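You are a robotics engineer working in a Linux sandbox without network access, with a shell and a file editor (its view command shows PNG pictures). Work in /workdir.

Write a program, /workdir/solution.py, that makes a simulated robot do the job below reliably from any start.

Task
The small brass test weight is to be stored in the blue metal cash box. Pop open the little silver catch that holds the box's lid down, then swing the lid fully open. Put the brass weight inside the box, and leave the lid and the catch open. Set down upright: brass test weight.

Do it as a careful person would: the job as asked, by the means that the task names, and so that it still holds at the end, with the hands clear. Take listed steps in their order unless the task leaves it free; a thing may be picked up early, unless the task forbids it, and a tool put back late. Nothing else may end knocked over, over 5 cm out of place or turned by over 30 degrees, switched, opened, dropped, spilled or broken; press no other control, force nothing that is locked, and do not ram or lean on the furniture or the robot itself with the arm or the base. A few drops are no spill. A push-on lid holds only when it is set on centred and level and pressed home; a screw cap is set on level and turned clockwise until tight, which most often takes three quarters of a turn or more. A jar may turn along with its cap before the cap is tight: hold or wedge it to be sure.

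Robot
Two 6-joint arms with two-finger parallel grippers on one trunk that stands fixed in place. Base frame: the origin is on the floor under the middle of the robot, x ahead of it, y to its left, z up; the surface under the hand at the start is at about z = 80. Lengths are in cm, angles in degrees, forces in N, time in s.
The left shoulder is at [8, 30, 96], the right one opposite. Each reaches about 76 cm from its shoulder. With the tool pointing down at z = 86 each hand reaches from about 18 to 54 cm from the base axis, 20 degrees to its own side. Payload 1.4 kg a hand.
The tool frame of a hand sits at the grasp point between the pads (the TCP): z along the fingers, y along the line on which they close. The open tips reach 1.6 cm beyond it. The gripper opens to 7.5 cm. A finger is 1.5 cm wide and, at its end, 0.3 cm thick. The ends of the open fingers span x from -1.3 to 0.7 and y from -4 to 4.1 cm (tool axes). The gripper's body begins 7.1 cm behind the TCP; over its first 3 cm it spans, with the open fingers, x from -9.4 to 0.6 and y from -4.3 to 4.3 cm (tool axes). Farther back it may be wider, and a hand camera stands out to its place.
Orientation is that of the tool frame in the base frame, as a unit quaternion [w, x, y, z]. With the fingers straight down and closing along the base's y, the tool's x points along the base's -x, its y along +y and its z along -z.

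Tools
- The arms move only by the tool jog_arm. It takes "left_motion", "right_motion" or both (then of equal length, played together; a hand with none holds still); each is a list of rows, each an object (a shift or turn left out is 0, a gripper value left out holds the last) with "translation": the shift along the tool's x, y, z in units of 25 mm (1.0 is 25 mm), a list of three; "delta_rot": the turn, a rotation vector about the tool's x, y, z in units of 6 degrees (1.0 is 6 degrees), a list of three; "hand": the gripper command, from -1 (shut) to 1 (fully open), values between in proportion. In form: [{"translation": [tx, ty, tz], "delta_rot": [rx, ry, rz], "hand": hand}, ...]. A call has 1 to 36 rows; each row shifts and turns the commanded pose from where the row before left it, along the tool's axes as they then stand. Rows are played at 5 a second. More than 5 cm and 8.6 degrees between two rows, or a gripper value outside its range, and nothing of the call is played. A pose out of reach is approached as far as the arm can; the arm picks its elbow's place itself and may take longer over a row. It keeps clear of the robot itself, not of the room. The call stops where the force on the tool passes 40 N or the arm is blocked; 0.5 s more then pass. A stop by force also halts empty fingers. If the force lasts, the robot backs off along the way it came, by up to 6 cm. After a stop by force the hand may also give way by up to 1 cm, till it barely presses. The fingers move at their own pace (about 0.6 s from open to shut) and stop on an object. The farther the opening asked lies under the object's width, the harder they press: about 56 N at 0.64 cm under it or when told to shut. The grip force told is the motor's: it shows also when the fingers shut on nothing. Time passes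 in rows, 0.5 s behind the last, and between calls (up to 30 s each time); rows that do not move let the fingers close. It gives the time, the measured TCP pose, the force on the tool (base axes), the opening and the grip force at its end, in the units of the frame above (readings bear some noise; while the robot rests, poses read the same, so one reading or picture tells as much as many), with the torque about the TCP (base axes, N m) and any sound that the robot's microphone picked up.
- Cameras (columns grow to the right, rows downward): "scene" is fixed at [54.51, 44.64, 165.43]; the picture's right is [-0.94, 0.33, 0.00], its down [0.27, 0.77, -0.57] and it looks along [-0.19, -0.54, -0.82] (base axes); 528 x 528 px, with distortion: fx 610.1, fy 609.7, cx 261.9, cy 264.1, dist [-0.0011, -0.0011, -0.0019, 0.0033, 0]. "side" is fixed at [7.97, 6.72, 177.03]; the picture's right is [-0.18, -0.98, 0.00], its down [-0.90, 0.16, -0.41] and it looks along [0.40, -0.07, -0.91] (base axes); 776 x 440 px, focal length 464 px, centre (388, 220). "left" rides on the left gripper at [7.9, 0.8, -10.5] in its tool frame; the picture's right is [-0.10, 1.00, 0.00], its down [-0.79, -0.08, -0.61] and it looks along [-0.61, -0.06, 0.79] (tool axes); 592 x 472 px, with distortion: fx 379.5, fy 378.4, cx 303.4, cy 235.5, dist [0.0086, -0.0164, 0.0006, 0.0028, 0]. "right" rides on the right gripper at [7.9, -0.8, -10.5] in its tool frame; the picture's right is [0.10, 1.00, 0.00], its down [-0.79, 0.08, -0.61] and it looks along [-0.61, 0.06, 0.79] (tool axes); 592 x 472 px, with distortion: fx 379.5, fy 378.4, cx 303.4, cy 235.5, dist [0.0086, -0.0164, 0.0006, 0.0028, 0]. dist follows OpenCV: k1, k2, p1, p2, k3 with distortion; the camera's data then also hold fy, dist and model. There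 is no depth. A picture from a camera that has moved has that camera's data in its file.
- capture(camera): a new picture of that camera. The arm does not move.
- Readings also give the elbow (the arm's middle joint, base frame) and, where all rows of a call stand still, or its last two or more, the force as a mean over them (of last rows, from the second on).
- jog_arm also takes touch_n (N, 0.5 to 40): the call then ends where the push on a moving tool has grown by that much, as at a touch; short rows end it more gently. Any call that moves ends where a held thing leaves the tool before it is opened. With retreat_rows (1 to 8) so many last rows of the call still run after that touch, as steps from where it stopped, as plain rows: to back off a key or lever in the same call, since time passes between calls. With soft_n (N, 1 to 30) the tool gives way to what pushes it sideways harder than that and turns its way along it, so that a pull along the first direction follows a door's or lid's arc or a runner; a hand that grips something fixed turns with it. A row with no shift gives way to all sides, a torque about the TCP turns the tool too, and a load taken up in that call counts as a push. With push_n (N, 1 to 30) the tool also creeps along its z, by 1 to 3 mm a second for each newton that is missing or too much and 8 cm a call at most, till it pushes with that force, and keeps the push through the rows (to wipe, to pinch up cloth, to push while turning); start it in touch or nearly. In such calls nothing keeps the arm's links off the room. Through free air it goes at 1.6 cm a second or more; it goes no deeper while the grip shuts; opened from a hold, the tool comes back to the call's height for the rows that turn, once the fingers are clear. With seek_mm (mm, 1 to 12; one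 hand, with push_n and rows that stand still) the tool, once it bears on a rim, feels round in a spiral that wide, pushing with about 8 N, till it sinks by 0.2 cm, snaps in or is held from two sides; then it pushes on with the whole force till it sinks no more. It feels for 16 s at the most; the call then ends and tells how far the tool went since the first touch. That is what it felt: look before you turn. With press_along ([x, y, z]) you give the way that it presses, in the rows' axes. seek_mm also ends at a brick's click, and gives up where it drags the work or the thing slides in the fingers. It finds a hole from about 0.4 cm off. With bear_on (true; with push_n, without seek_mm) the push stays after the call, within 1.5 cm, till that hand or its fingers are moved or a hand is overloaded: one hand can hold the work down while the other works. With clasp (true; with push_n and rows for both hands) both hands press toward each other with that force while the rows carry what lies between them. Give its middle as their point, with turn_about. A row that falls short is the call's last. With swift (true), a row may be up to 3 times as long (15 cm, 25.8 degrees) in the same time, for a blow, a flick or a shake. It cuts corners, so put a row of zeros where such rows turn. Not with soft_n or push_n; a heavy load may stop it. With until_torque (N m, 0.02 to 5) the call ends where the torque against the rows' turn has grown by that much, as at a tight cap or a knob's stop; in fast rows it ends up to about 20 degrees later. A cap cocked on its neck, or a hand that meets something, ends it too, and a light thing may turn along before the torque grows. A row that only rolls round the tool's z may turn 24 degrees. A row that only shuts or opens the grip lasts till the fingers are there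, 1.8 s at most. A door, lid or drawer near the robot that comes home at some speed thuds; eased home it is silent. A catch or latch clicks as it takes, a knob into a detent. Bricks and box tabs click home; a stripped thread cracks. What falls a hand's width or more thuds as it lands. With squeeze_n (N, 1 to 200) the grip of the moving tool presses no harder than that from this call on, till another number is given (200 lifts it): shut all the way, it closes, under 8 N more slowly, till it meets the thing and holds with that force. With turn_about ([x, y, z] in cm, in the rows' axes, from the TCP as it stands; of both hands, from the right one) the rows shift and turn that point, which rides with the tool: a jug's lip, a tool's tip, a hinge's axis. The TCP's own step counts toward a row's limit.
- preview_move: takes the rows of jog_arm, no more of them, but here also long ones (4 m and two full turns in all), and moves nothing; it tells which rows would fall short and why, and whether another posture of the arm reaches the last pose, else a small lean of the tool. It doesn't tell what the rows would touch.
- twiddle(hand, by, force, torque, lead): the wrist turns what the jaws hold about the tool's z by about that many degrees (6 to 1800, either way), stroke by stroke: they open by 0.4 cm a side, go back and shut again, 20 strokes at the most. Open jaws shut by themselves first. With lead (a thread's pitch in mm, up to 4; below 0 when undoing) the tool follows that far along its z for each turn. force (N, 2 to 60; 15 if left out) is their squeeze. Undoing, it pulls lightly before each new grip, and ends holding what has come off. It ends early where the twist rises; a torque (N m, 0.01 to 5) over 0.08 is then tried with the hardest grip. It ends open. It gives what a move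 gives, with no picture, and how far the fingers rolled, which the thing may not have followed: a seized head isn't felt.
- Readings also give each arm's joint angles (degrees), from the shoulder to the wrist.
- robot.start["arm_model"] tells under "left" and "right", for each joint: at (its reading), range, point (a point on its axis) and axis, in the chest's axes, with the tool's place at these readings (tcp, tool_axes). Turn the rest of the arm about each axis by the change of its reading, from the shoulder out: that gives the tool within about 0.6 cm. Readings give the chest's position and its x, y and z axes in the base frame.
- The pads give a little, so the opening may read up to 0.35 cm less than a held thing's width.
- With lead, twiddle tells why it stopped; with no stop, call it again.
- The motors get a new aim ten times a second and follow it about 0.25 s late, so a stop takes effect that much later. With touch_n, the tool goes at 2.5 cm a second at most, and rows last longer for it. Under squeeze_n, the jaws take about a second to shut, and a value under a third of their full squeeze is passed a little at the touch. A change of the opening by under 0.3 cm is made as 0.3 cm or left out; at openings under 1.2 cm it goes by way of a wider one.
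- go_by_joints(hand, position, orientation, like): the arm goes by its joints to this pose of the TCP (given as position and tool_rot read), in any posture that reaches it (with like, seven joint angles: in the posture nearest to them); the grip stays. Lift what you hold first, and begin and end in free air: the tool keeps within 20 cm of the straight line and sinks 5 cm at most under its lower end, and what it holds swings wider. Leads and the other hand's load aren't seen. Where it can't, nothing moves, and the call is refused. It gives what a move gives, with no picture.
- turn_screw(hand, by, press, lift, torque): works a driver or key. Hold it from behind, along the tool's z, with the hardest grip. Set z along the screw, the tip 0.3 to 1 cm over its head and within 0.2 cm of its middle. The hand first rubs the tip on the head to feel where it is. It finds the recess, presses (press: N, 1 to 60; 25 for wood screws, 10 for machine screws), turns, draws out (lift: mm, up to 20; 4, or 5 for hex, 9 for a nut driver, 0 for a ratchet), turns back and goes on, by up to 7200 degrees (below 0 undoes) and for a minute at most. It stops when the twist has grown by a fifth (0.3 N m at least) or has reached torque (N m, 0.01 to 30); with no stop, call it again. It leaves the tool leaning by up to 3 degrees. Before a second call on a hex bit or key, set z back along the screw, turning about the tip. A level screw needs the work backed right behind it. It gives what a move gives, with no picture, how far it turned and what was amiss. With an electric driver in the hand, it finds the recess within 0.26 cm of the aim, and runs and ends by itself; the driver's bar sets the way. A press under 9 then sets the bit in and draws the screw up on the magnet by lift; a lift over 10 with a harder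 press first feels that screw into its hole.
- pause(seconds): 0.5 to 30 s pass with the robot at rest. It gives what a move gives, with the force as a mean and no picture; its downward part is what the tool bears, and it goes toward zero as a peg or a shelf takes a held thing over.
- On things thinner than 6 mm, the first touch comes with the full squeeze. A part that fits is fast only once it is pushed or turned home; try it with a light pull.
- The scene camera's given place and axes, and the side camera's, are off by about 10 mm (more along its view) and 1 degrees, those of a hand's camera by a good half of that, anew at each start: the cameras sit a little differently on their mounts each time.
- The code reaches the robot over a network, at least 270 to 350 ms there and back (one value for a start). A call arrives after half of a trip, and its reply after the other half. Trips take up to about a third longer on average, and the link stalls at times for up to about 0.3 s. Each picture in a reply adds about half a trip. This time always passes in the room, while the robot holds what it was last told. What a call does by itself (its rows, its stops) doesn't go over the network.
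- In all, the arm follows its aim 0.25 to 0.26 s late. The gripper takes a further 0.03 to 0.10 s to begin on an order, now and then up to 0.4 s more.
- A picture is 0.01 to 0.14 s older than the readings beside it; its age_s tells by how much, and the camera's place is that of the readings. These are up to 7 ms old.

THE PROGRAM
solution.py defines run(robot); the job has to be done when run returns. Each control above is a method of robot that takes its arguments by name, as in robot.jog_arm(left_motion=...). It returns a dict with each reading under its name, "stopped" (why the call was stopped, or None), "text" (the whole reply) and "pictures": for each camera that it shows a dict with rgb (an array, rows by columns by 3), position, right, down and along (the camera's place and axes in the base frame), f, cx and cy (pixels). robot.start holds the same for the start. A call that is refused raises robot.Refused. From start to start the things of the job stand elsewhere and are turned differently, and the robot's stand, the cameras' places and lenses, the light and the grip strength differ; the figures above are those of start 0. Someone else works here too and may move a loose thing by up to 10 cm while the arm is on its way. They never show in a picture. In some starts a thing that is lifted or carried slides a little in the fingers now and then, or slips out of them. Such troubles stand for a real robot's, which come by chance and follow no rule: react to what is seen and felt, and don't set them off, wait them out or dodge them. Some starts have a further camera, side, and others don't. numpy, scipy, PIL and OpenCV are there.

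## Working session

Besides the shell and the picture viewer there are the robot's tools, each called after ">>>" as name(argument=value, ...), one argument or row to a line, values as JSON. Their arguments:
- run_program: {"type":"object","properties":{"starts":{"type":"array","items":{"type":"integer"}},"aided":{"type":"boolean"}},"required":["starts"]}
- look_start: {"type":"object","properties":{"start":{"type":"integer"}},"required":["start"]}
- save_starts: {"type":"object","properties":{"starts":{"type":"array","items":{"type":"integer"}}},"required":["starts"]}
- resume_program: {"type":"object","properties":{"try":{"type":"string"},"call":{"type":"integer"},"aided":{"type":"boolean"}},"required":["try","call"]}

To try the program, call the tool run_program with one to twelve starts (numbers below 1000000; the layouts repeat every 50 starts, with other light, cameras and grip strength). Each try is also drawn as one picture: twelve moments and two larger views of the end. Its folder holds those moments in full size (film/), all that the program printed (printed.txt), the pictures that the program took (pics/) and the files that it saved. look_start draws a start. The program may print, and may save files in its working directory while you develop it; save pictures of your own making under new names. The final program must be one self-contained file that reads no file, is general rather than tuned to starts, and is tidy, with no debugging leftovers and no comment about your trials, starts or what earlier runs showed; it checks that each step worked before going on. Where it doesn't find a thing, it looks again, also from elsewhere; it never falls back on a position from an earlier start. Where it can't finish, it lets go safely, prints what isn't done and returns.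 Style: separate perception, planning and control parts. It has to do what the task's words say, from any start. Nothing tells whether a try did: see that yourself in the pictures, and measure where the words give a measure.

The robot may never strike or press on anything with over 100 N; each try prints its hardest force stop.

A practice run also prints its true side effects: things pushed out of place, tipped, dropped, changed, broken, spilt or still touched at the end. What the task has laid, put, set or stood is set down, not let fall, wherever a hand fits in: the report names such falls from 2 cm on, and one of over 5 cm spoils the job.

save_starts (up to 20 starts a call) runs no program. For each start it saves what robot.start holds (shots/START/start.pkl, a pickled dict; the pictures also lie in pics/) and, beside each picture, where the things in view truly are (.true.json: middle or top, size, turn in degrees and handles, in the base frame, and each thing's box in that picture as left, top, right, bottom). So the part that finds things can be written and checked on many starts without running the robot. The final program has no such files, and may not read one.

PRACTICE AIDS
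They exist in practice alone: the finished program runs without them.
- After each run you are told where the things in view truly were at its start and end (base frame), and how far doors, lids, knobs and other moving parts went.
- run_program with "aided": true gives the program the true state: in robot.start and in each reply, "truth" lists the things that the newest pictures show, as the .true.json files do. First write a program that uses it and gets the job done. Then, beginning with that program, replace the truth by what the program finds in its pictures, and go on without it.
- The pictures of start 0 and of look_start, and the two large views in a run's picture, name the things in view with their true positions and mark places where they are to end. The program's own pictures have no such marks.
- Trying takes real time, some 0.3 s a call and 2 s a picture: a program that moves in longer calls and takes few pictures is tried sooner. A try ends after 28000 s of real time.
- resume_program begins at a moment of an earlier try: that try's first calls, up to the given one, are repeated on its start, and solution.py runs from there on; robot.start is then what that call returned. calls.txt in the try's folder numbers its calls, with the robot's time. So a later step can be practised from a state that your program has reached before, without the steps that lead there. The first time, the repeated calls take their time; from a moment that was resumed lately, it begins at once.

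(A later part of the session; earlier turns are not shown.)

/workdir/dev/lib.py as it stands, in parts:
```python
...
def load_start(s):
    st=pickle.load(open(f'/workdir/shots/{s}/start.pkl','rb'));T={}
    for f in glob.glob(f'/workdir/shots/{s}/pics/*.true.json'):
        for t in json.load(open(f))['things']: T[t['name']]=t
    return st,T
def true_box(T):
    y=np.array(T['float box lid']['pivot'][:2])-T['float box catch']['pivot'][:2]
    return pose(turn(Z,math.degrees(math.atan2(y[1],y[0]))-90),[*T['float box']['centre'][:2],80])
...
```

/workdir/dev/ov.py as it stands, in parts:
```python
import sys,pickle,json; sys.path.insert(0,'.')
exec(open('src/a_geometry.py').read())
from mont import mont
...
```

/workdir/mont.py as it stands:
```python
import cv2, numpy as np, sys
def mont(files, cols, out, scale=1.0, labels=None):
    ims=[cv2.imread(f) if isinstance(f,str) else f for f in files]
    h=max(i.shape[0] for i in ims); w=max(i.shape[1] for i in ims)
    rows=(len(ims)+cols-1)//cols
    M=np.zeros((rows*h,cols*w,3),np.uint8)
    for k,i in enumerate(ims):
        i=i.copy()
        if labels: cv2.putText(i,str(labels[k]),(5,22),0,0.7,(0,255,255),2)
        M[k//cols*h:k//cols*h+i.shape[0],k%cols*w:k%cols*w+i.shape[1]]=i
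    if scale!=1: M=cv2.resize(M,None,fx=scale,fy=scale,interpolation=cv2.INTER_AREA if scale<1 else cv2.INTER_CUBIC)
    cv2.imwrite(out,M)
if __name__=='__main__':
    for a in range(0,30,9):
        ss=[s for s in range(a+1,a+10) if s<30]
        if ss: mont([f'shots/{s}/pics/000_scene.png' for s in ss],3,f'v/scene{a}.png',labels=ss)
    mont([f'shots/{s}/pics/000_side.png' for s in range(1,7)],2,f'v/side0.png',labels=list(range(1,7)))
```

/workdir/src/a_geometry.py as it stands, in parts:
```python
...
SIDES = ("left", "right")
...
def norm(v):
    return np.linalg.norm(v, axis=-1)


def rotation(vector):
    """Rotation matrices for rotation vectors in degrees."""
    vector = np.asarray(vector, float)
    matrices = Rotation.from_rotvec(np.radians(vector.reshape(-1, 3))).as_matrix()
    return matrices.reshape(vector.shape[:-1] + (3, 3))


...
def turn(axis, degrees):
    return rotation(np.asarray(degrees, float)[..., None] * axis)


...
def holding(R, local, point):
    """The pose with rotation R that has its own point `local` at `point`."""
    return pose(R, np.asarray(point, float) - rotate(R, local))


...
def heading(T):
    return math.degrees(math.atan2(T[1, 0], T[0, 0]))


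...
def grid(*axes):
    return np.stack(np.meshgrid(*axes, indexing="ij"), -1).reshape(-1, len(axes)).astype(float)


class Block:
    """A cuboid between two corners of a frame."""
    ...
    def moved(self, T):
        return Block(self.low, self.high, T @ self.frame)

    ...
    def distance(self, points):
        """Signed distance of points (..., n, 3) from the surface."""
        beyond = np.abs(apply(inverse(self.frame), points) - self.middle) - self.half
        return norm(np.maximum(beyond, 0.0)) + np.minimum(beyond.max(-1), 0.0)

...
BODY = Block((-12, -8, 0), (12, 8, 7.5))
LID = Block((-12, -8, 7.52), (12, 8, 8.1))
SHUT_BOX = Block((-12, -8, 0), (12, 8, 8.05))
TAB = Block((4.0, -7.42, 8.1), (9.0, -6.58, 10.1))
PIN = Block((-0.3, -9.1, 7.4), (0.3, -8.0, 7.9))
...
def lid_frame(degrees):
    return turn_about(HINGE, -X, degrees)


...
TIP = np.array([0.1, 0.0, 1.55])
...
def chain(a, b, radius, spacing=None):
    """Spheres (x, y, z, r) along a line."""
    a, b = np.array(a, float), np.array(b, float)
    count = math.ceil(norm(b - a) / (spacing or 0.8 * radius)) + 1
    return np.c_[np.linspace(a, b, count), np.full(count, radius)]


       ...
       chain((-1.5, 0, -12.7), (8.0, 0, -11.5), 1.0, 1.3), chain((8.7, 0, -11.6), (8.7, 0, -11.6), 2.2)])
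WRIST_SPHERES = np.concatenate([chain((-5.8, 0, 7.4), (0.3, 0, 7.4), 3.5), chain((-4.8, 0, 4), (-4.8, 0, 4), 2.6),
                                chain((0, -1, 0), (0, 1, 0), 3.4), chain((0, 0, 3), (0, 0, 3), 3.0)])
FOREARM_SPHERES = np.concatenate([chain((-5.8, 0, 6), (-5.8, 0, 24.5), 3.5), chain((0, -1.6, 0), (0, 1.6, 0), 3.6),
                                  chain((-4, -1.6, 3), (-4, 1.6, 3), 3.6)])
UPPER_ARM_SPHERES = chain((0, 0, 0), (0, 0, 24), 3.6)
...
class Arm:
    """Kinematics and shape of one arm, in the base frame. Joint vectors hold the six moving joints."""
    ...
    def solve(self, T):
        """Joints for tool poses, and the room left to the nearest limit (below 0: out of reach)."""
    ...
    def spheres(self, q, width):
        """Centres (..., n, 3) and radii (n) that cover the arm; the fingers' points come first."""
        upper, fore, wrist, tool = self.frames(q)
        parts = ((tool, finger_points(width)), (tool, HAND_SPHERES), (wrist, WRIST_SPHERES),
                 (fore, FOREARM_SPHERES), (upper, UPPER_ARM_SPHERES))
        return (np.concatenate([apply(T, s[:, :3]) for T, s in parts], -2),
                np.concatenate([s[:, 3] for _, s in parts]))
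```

View /workdir/v/a.png

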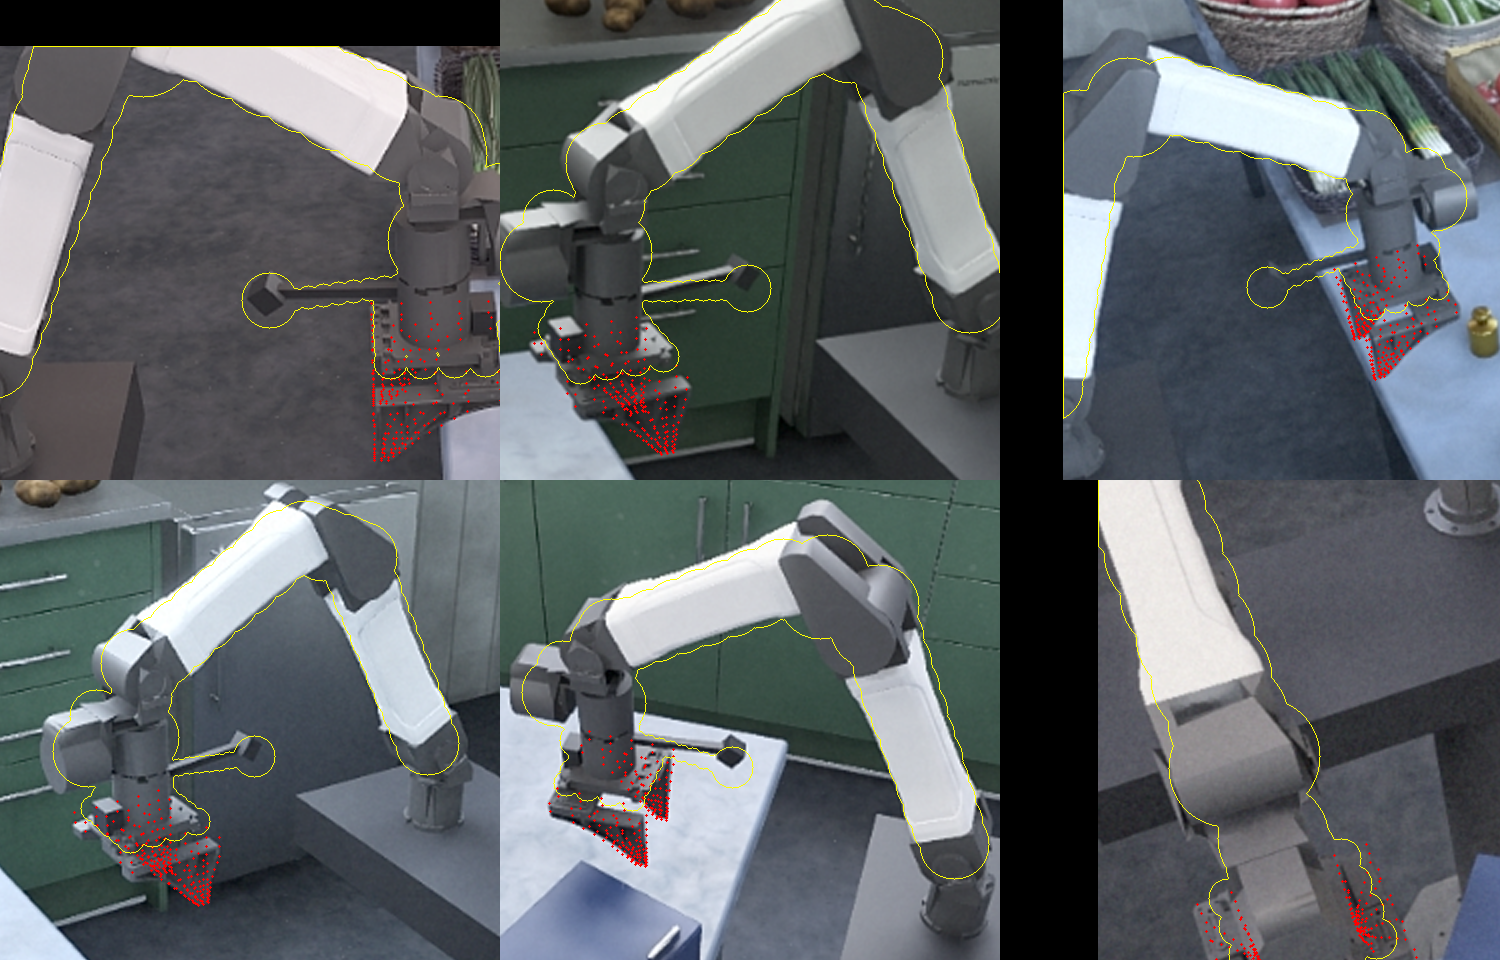

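```bash
cd /workdir; python3 - <<'E'
s=open('src/a_geometry.py').read()
s=s.replace("chain((-5.8, 0, 7.4), (0.3, 0, 7.4), 3.5)","chain((-6.3, 0, 7.4), (0.3, 0, 7.4), 3.6)").replace("chain((-4, -1.6, 3), (-4, 1.6, 3), 3.6)","chain((-6, -1.6, 5), (-6, 1.6, 5), 4.0)")
s=s.replace("TAB = Block((4.0, -7.42, 8.1), (9.0, -6.58, 10.1))","TAB = Block((4.0, -7.4, 8.1), (9.0, -6.6, 10.1))")
open('src/a_geometry.py','w').write(s)
E
cat > dev/feas.py <<'E'
from lib import *
st,_=load_start(0);arms={h:Arm(st,h) for h in SIDES}
def clear(arm,q,w,blocks):
    P,r=arm.spheres(q,w);d=np.min([b.distance(P) for b in blocks]+[P[...,2]-80],0)-r
    return d[...,r==0].min(-1),d[...,r>0].min(-1)
A=np.arange(0,106,7.5)
def lidplan(B):
    best={}
    for h,arm in arms.items():
        for fam,base,w in [('F',0,.8),('F',180,.8),('E',90,5),('E',270,5)]:
            G=np.arange(-70,71,10.)
            R=turn(Z,base)@np.diag([-1.,1,-1])@turn(Y,G)
            T=holding(R,[0.0,0,0.7],[6.5,-7,9.35])
            W=B@lid_frame(A)[:,None]@T[None]
            q,room=arm.solve(W)
            ok=room>3
            for i,a in enumerate(A):
                f,b=clear(arm,q[i],w,[BODY.moved(B),LID.moved(B@lid_frame(a))]);ok[i]&=(f>0)&(b>.8)
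            for mode in('rigid','pivot'):
                reach=ok[0];amax=-1 if not reach.any() else 0
                for i in range(1,len(A)):
                    if mode=='pivot': reach=reach|np.r_[reach[1:],False]|np.r_[False,reach[:-1]]
                    reach=reach&ok[i]
                    if reach.any():amax=A[i]
                k=h[0]+fam+mode[0];best[k]=max(best.get(k,-1),amax)
    return best
for s in range(38):
    _,T=load_start(s);B=true_box(T);b=lidplan(B)
    tilts=grid(np.arange(-60,61,5.),np.arange(-60,61,5.));tilts=tilts[norm(tilts)<=60]
    R=(rotation(np.c_[tilts,np.zeros(len(tilts))])[:,None]@np.diag([-1.,1,-1])@turn(Z,np.arange(0,360,15.))[None]).reshape(-1,3,3)
    W=B@holding(R,TIP,[-1.2,-10,5.2]);out=[]
    for h,arm in arms.items():
        q,room=arm.solve(W);ok=room>3
        lean=np.degrees(np.arctan2(-R[:,1,2],-R[:,2,2]))
        out.append(round(lean[ok].min()) if ok.any() else None)
    print(s,B[:2,3],round(heading(B)),'lean',out,'best',max(b.values()),' '.join(f'{k}{v:.0f}' for k,v in b.items() if v>=min(max(b.values())-10,95)))
E
python3 dev/feas.py
```

```text
0 [44.6 -3.2] -89 lean [-60, -60] best 52.5 rEr52 rEp52
1 [54.1 -2.7] -28 lean [-51, -60] best 30.0 rEr30 rEp30
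2 [ 42.1 -10.2] -108 lean [-60, -60] best 60.0 rFr52 rFp52 rEr60 rEp60
3 [46.  -3.6] -84 lean [-60, -60] best 52.5 rEr52 rEp52
4 [63.4  2.5] 11 lean [-7, -57] best -1 lFr-1 lFp-1 lEr-1 lEp-1 rFr-1 rFp-1 rEr-1 rEp-1
5 [61.2 -3.6] 162 lean [-54, 0] best 105.0 lFr105 lFp105 rFr105 rFp105
6 [61.5  0.3] -48 lean [-57, -60] best 22.5 rEr22 rEp22
7 [ 52.1 -16.7] -37 lean [-43, -60] best 37.5 rEr38 rEp38
8 [ 54.8 -19.9] 56 lean [None, -29] best 97.5 rFr98 rFp98
9 [ 54.5 -12.7] 99 lean [15, 17] best 105.0 lFr105 lFp105 rEp105
10 [ 58.6 -18.1] 83 lean [None, 17] best -1 lFr-1 lFp-1 lEr-1 lEp-1 rFr-1 rFp-1 rEr-1 rEp-1
11 [58.7 -8.1] -157 lean [-60, -54] best 105.0 rFr105 rFp105
12 [54.6 -6.6] 82 lean [27, 0] best -1 lFr-1 lFp-1 lEr-1 lEp-1 rFr-1 rFp-1 rEr-1 rEp-1
13 [44.9  4.1] 12 lean [-29, -60] best 105.0 lFr98 lFp98 lEp105
14 [53.7 -8. ] -166 lean [-60, -51] best 105.0 rFr105 rFp105
15 [51.8 -8.5] -61 lean [-57, -60] best 45.0 rEr45 rEp45
16 [ 58.5 -11.1] 55 lean [None, -29] best -1 lFr-1 lFp-1 lEr-1 lEp-1 rFr-1 rFp-1 rEr-1 rEp-1
17 [ 58.5 -12.7] -123 lean [-60, -60] best 75.0 rFr75 rFp75
18 [46.3  9. ] -168 lean [-60, -29] best 105.0 rFr105 rFp105 rEp105
19 [58.  -9.3] 130 lean [-33, 22] best 105.0 lFr105 lFp105 rEp105
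20 [46.4 -2. ] -100 lean [-60, -60] best 60.0 rFr60 rFp60 rEr52 rEp52
21 [56.2 -9.6] 153 lean [-54, -7] best 105.0 lFr105 lFp105 rFr98 rFp98 rEp105
22 [ 64.3 -10.7] 156 lean [-47, 0] best 105.0 lFr98 lFp98 rFr105 rFp105
23 [ 47.7 -16.5] 163 lean [-60, -43] best 105.0 rFr98 rFp98 rEp105
24 [ 60.6 -11.5] 157 lean [-54, -7] best 105.0 lFr105 lFp105 rFr105 rFp105 rEp105
25 [ 57.5 -16.1] 76 lean [None, 0] best -1 lFr-1 lFp-1 lEr-1 lEp-1 rFr-1 rFp-1 rEr-1 rEp-1
26 [ 58.7 -15.4] 6 lean [None, -57] best 22.5 rFr22 rFp22
27 [ 50.3 -20.1] 118 lean [-29, 0] best 105.0 lFr105 lFp105 rEp105
28 [43.  -8.8] -76 lean [-60, -60] best 52.5 rEr52 rEp52
29 [ 58.3 -12.4] 110 lean [15, 30] best 105.0 lFr105 lFp105 rEp105
30 [ 49.5 -22.8] 133 lean [-43, -22] best 105.0 lFr105 lFp105 rEp105
31 [ 53.4 -11.4] 71 lean [41, -15] best -1 lFr-1 lFp-1 lEr-1 lEp-1 rFr-1 rFp-1 rEr-1 rEp-1
32 [54.9 -5.4] 7 lean [0, -60] best 15.0 rFr15 rFp15
33 [56.8 -7.1] 94 lean [22, 22] best -1 lFr-1 lFp-1 lEr-1 lEp-1 rFr-1 rFp-1 rEr-1 rEp-1
34 [48.6 -7.3] 27 lean [20, -57] best 90.0 rFr90 rFp90
35 [ 53.4 -12.4] -132 lean [-60, -60] best 90.0 rFr90 rFp90
36 [62.4 -0.8] 52 lean [50, -29] best -1 lFr-1 lFp-1 lEr-1 lEp-1 rFr-1 rFp-1 rEr-1 rEp-1
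37 [49.4  5.4] -62 lean [-60, -60] best 37.5 lFr30 lFp30 lEr30 lEp30 rEr38 rEp38
```

```bash
cd /workdir; ls; ls src dev runs; wc -l src/* dev/*; cat src/a_geometry.py
```

```text
dev
mont.py
pics
runs
shots
solution.py
src
start0
tab.py
v
zoom.py
dev:
Ts.pkl
base0.py
e1.py
e2.py
e3.py
f1.py
feas.py
g1.py
g2.py
g3.py
kin.py
lib.py
ov.py
ov2.py
rel.pkl
t_box.py
viz.py

runs:
004_start0
005_start0
006_start0

src:
a_geometry.py
b_perception.py
  279 src/a_geometry.py
  333 src/b_perception.py
    0 dev/Ts.pkl
   33 dev/base0.py
   28 dev/e1.py
   43 dev/e2.py
   45 dev/e3.py
   65 dev/f1.py
   36 dev/feas.py
   59 dev/g1.py
   15 dev/g2.py
    7 dev/g3.py
   17 dev/kin.py
   22 dev/lib.py
   25 dev/ov.py
   20 dev/ov2.py
  104 dev/rel.pkl
   15 dev/t_box.py
   10 dev/viz.py
 1156 total
"""Opens the cash box's catch and lid and stands the brass test weight inside it.

The file has four parts: geometry (frames and shapes), perception, planning and control.
Lengths are in cm and angles in degrees. The box frame has its origin under the middle of the
box, x to the right of someone who faces the catch, y toward the hinge and z up.
"""
import itertools
import math

import cv2
import numpy as np
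from scipy.ndimage import map_coordinates
from scipy.spatial.transform import Rotation

# ======================================================================================
# Geometry
# ======================================================================================

SIDES = ("left", "right")
X, Y, Z = np.eye(3)


def unit(v):
    v = np.asarray(v, float)
    return v / np.maximum(np.linalg.norm(v, axis=-1, keepdims=True), 1e-12)


def norm(v):
    return np.linalg.norm(v, axis=-1)


def rotation(vector):
    """Rotation matrices for rotation vectors in degrees."""
    vector = np.asarray(vector, float)
    matrices = Rotation.from_rotvec(np.radians(vector.reshape(-1, 3))).as_matrix()
    return matrices.reshape(vector.shape[:-1] + (3, 3))


def rotation_vector(matrix):
    vectors = np.degrees(Rotation.from_matrix(matrix.reshape(-1, 3, 3)).as_rotvec())
    return vectors.reshape(matrix.shape[:-2] + (3,))


def turn(axis, degrees):
    return rotation(np.asarray(degrees, float)[..., None] * axis)


def pose(R=np.eye(3), p=(0.0, 0.0, 0.0)):
    R, p = np.asarray(R, float), np.asarray(p, float)
    T = np.zeros(np.broadcast_shapes(R.shape[:-2], p.shape[:-1]) + (4, 4))
    T[..., :3, :3], T[..., :3, 3], T[..., 3, 3] = R, p, 1.0
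    return T


def rotate(R, v):
    return (R @ np.asarray(v, float)[..., None])[..., 0]


def inverse(T):
    R = np.swapaxes(T[..., :3, :3], -1, -2)
    return pose(R, -rotate(R, T[..., :3, 3]))


def apply(T, points):
    """Points (..., n, 3) moved by the poses T (..., 4, 4)."""
    return np.asarray(points, float) @ np.swapaxes(T[..., :3, :3], -1, -2) + T[..., None, :3, 3]


def at(T, point):
    """One point moved by the poses T."""
    return rotate(T[..., :3, :3], point) + T[..., :3, 3]


def shifted(T, shift):
    return pose(T[..., :3, :3], T[..., :3, 3] + shift)


def holding(R, local, point):
    """The pose with rotation R that has its own point `local` at `point`."""
    return pose(R, np.asarray(point, float) - rotate(R, local))


def turn_about(point, axis, degrees):
    return holding(turn(axis, degrees), point, point)


def blend(A, B, share):
    """Poses on the straight way from A to B."""
    share = np.asarray(share, float)[..., None]
    spin = rotation_vector(A[:3, :3].T @ B[:3, :3])
    return pose(A[:3, :3] @ rotation(share * spin), A[:3, 3] + share * (B[:3, 3] - A[:3, 3]))


def line(A, B, step=1.0, angle=4.0):
    """Poses from A (left out) to B, at most `step` and `angle` apart."""
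    spin = norm(rotation_vector(A[:3, :3].T @ B[:3, :3]))
    count = max(1, math.ceil(max(norm(B[:3, 3] - A[:3, 3]) / step, spin / angle)))
    return blend(A, B, np.arange(1, count + 1) / count)


def heading(T):
    return math.degrees(math.atan2(T[1, 0], T[0, 0]))


def wrap(degrees):
    return (degrees + 180.0) % 360.0 - 180.0


def grid(*axes):
    return np.stack(np.meshgrid(*axes, indexing="ij"), -1).reshape(-1, len(axes)).astype(float)


class Block:
    """A cuboid between two corners of a frame."""

    def __init__(self, low, high, frame=np.eye(4)):
        self.low, self.high, self.frame = np.array(low, float), np.array(high, float), frame
        self.middle, self.half = (self.low + self.high) / 2, (self.high - self.low) / 2

    def moved(self, T):
        return Block(self.low, self.high, T @ self.frame)

    def grown(self, margin):
        return Block(self.low - margin, self.high + margin, self.frame)

    def corners(self):
        return apply(self.frame, grid(*zip(self.low, self.high)))

    def distance(self, points):
        """Signed distance of points (..., n, 3) from the surface."""
        beyond = np.abs(apply(inverse(self.frame), points) - self.middle) - self.half
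        return norm(np.maximum(beyond, 0.0)) + np.minimum(beyond.max(-1), 0.0)

    def hides(self, eye, points, slack=0.15):
        """Whether the block lies between the eye and the points."""
        back = inverse(self.frame)
        origin = at(back, eye)
        ray = apply(back, points) - origin
        ray = np.where(np.abs(ray) < 1e-9, 1e-9, ray)
        a, b = (self.low - origin) / ray, (self.high - origin) / ray
        enter, leave = np.minimum(a, b).max(-1), np.maximum(a, b).min(-1)
        return (enter < leave) & (leave > 0) & (enter < 1 - slack / norm(ray))


# ---- The cash box and the weight ----

BODY = Block((-12, -8, 0), (12, 8, 7.5))
LID = Block((-12, -8, 7.52), (12, 8, 8.1))
SHUT_BOX = Block((-12, -8, 0), (12, 8, 8.05))
TAB = Block((4.0, -7.4, 8.1), (9.0, -6.6, 10.1))
PIN = Block((-0.3, -9.1, 7.4), (0.3, -8.0, 7.9))
HOOK_ARM = Block((-1.25, -8.75, 3.9), (-0.65, -8.25, 8.7))
HOOK_BAR = Block((-1.25, -8.75, 8.1), (0.65, -8.25, 8.7))
HUB = Block((-0.75, -8.8, 3.9), (0.75, -8.1, 5.4))
WING = Block((-0.4, -10.55, 3.5), (0.4, -8.8, 6.1))
CATCH = (HOOK_ARM, HOOK_BAR, HUB, WING)
CATCH_PIVOT = np.array([0.0, -8.5, 4.8])
HINGE = np.array([0.0, 8.0, 7.8])
CATCH_OPEN, LID_OPEN = 80.0, 105.0
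WALL, FLOOR = 0.4, 0.3
WALLS = (Block((-12, -8, 0), (12, WALL - 8, 7.5)), Block((-12, 8 - WALL, 0), (12, 8, 7.5)),
         Block((-12, -8, 0), (WALL - 12, 8, 7.5)), Block((12 - WALL, -8, 0), (12, 8, 7.5)),
         Block((-12, -8, 0), (12, 8, FLOOR)))


def lid_frame(degrees):
    return turn_about(HINGE, -X, degrees)


def catch_frame(degrees):
    return turn_about(CATCH_PIVOT, -Y, degrees)


# ---- The robot ----

TIP = np.array([0.1, 0.0, 1.55])
FULL_WIDTH = 7.5
# Sections through a finger: z, then the x of its slanted side, then its thickness.
FINGER = np.array([(1.55, -0.45, 0.28), (0.2, -1.75, 0.52), (-1.1, -2.95, 0.78), (-3.0, -4.7, 1.55),
                   (-4.95, -6.7, 2.35), (-6.0, -9.2, 2.4), (-7.1, -9.2, 2.4)])
FINGER_BACK = 0.7


def chain(a, b, radius, spacing=None):
    """Spheres (x, y, z, r) along a line."""
    a, b = np.array(a, float), np.array(b, float)
    count = math.ceil(norm(b - a) / (spacing or 0.8 * radius)) + 1
    return np.c_[np.linspace(a, b, count), np.full(count, radius)]


def finger_points(width):
    """Points (x, y, z, 0) on the surface of both fingers, dense near the tips."""
    points = []
    for z in (1.55, 1.1, 0.6, 0.1, -0.5, -1.1, -2.0, -3.0, -4.0, -4.95, -6.0, -7.1):
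        slant, thick = (np.interp(-z, -FINGER[:, 0], FINGER[:, k]) for k in (1, 2))
        count = min(5, 2 + int((FINGER_BACK - slant) / 0.9))
        for x in np.linspace(slant, FINGER_BACK, count):
            for y in (width / 2 + thick,) + ((width / 2,) if width > 1.0 else ()):
                points += [(x, y, z, 0.0), (x, -y, z, 0.0)]
    return np.array(points)


HAND_SPHERES = np.concatenate(
    [chain((x, -4.0, -8.3), (x, 4.0, -8.3), 1.4, 2.0) for x in (-0.7, -3.2, -5.7, -8.1)]
    + [chain((-4.4, 0, -11), (-4.4, 0, -14), 3.1), chain((-8.2, 0, -11), (-8.2, 0, -11), 1.9),
       chain((-1.5, 0, -12.7), (8.0, 0, -11.5), 1.0, 1.3), chain((8.7, 0, -11.6), (8.7, 0, -11.6), 2.2)])
WRIST_SPHERES = np.concatenate([chain((-6.3, 0, 7.4), (0.3, 0, 7.4), 3.6), chain((-4.8, 0, 4), (-4.8, 0, 4), 2.6),
                                chain((0, -1, 0), (0, 1, 0), 3.4), chain((0, 0, 3), (0, 0, 3), 3.0)])
FOREARM_SPHERES = np.concatenate([chain((-5.8, 0, 6), (-5.8, 0, 24.5), 3.5), chain((0, -1.6, 0), (0, 1.6, 0), 3.6),
                                  chain((-6, -1.6, 5), (-6, 1.6, 5), 4.0)])
UPPER_ARM_SPHERES = chain((0, 0, 0), (0, 0, 24), 3.6)
MOVING_JOINTS = [0, 1, 3, 4, 5, 6]


class Arm:
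    """Kinematics and shape of one arm, in the base frame. Joint vectors hold the six moving joints."""

    def __init__(self, start, side):
        model = start["arm_model"][side]
        chest = pose(np.array(start["chest axes"], float).T, start["chest position"])
        axes = np.array(model["axis"], float)[MOVING_JOINTS] @ chest[:3, :3].T
        points = apply(chest, np.array(model["point"], float)[MOVING_JOINTS])
        tcp = at(chest, model["tcp"])
        for j in range(5, -1, -1):
            back = turn_about(points[j], unit(axes[j]), -model["at"][MOVING_JOINTS[j]])
            axes[j + 1:] = axes[j + 1:] @ back[:3, :3].T
            points[j + 1:] = apply(back, points[j + 1:])
            tcp = at(back, tcp)
        self.side = side
        self.limits = np.array(model["range"], float)[MOVING_JOINTS]
        self.sign = np.sign(axes[0, 2])
        self.base = np.array([points[0, 0], points[0, 1], points[1, 2]])
        self.shoulder = points[1, 0] - points[0, 0]
        self.upper = points[2, 2] - points[1, 2]
        self.fore = (points[3] - points[2]) * (1, 0, 1)
        self.wrist = points[4, 2] - points[3, 2]
        self.reach = np.array([tcp[0] - points[5, 0], 0.0, abs(tcp[1] - points[4, 1])])

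    def frames(self, q):
        """Frames of the upper arm, forearm, wrist and tool."""
        q = np.moveaxis(np.asarray(q, float), -1, 0)
        upper = pose(turn(Z, self.sign * q[0]), self.base) @ pose(turn(Y, q[1]), self.shoulder * X)
        fore = upper @ pose(turn(Y, q[2]), self.upper * Z)
        wrist = fore @ pose(turn(Y, q[3]), self.fore)
        R = turn(X, self.sign * (q[4] - 90.0)) @ turn(Z, self.sign * q[5])
        return upper, fore, wrist, wrist @ pose(R, self.wrist * Z + rotate(R, self.reach))

    def tool(self, q):
        return self.frames(q)[3]

    def solve(self, T):
        """Joints for tool poses, and the room left to the nearest limit (below 0: out of reach)."""
        centre = at(T, -self.reach) - self.base
        yaw = np.degrees(np.arctan2(centre[..., 1], centre[..., 0]))
        R = turn(Z, -yaw) @ T[..., :3, :3]
        pitch = np.degrees(np.arctan2(R[..., 0, 2], R[..., 2, 2]))
        pitch = (pitch + 60.0) % 360.0 - 60.0
        lean = -np.degrees(np.arcsin(np.clip(R[..., 1, 2], -1, 1)))
        rest = turn(X, -lean) @ turn(Y, -pitch) @ R
        roll = np.degrees(np.arctan2(rest[..., 1, 0], rest[..., 0, 0]))
        out = norm(centre[..., :2]) - self.shoulder - self.wrist * np.sin(np.radians(pitch))
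        up = centre[..., 2] - self.wrist * np.cos(np.radians(pitch))
        fore, span = norm(self.fore), np.hypot(out, up)
        cosine = (span ** 2 - self.upper ** 2 - fore ** 2) / (2 * self.upper * fore)
        bend = np.arccos(np.clip(cosine, -1, 1))
        shoulder = np.degrees(np.arctan2(out, up) - np.arctan2(fore * np.sin(bend), self.upper + fore * np.cos(bend)))
        elbow = np.degrees(bend - math.atan2(self.fore[0], self.fore[2]))
        q = np.stack([self.sign * yaw, shoulder, elbow, pitch - shoulder - elbow,
                      90.0 + self.sign * lean, self.sign * roll], -1)
        room = np.minimum(q - self.limits[:, 0], self.limits[:, 1] - q).min(-1)
        return q, np.minimum(room, 8.0 * (self.upper + fore - span))

    def spheres(self, q, width):
        """Centres (..., n, 3) and radii (n) that cover the arm; the fingers' points come first."""
        upper, fore, wrist, tool = self.frames(q)
        parts = ((tool, finger_points(width)), (tool, HAND_SPHERES), (wrist, WRIST_SPHERES),
                 (fore, FOREARM_SPHERES), (upper, UPPER_ARM_SPHERES))
        return (np.concatenate([apply(T, s[:, :3]) for T, s in parts], -2),
                np.concatenate([s[:, 3] for _, s in parts]))
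```

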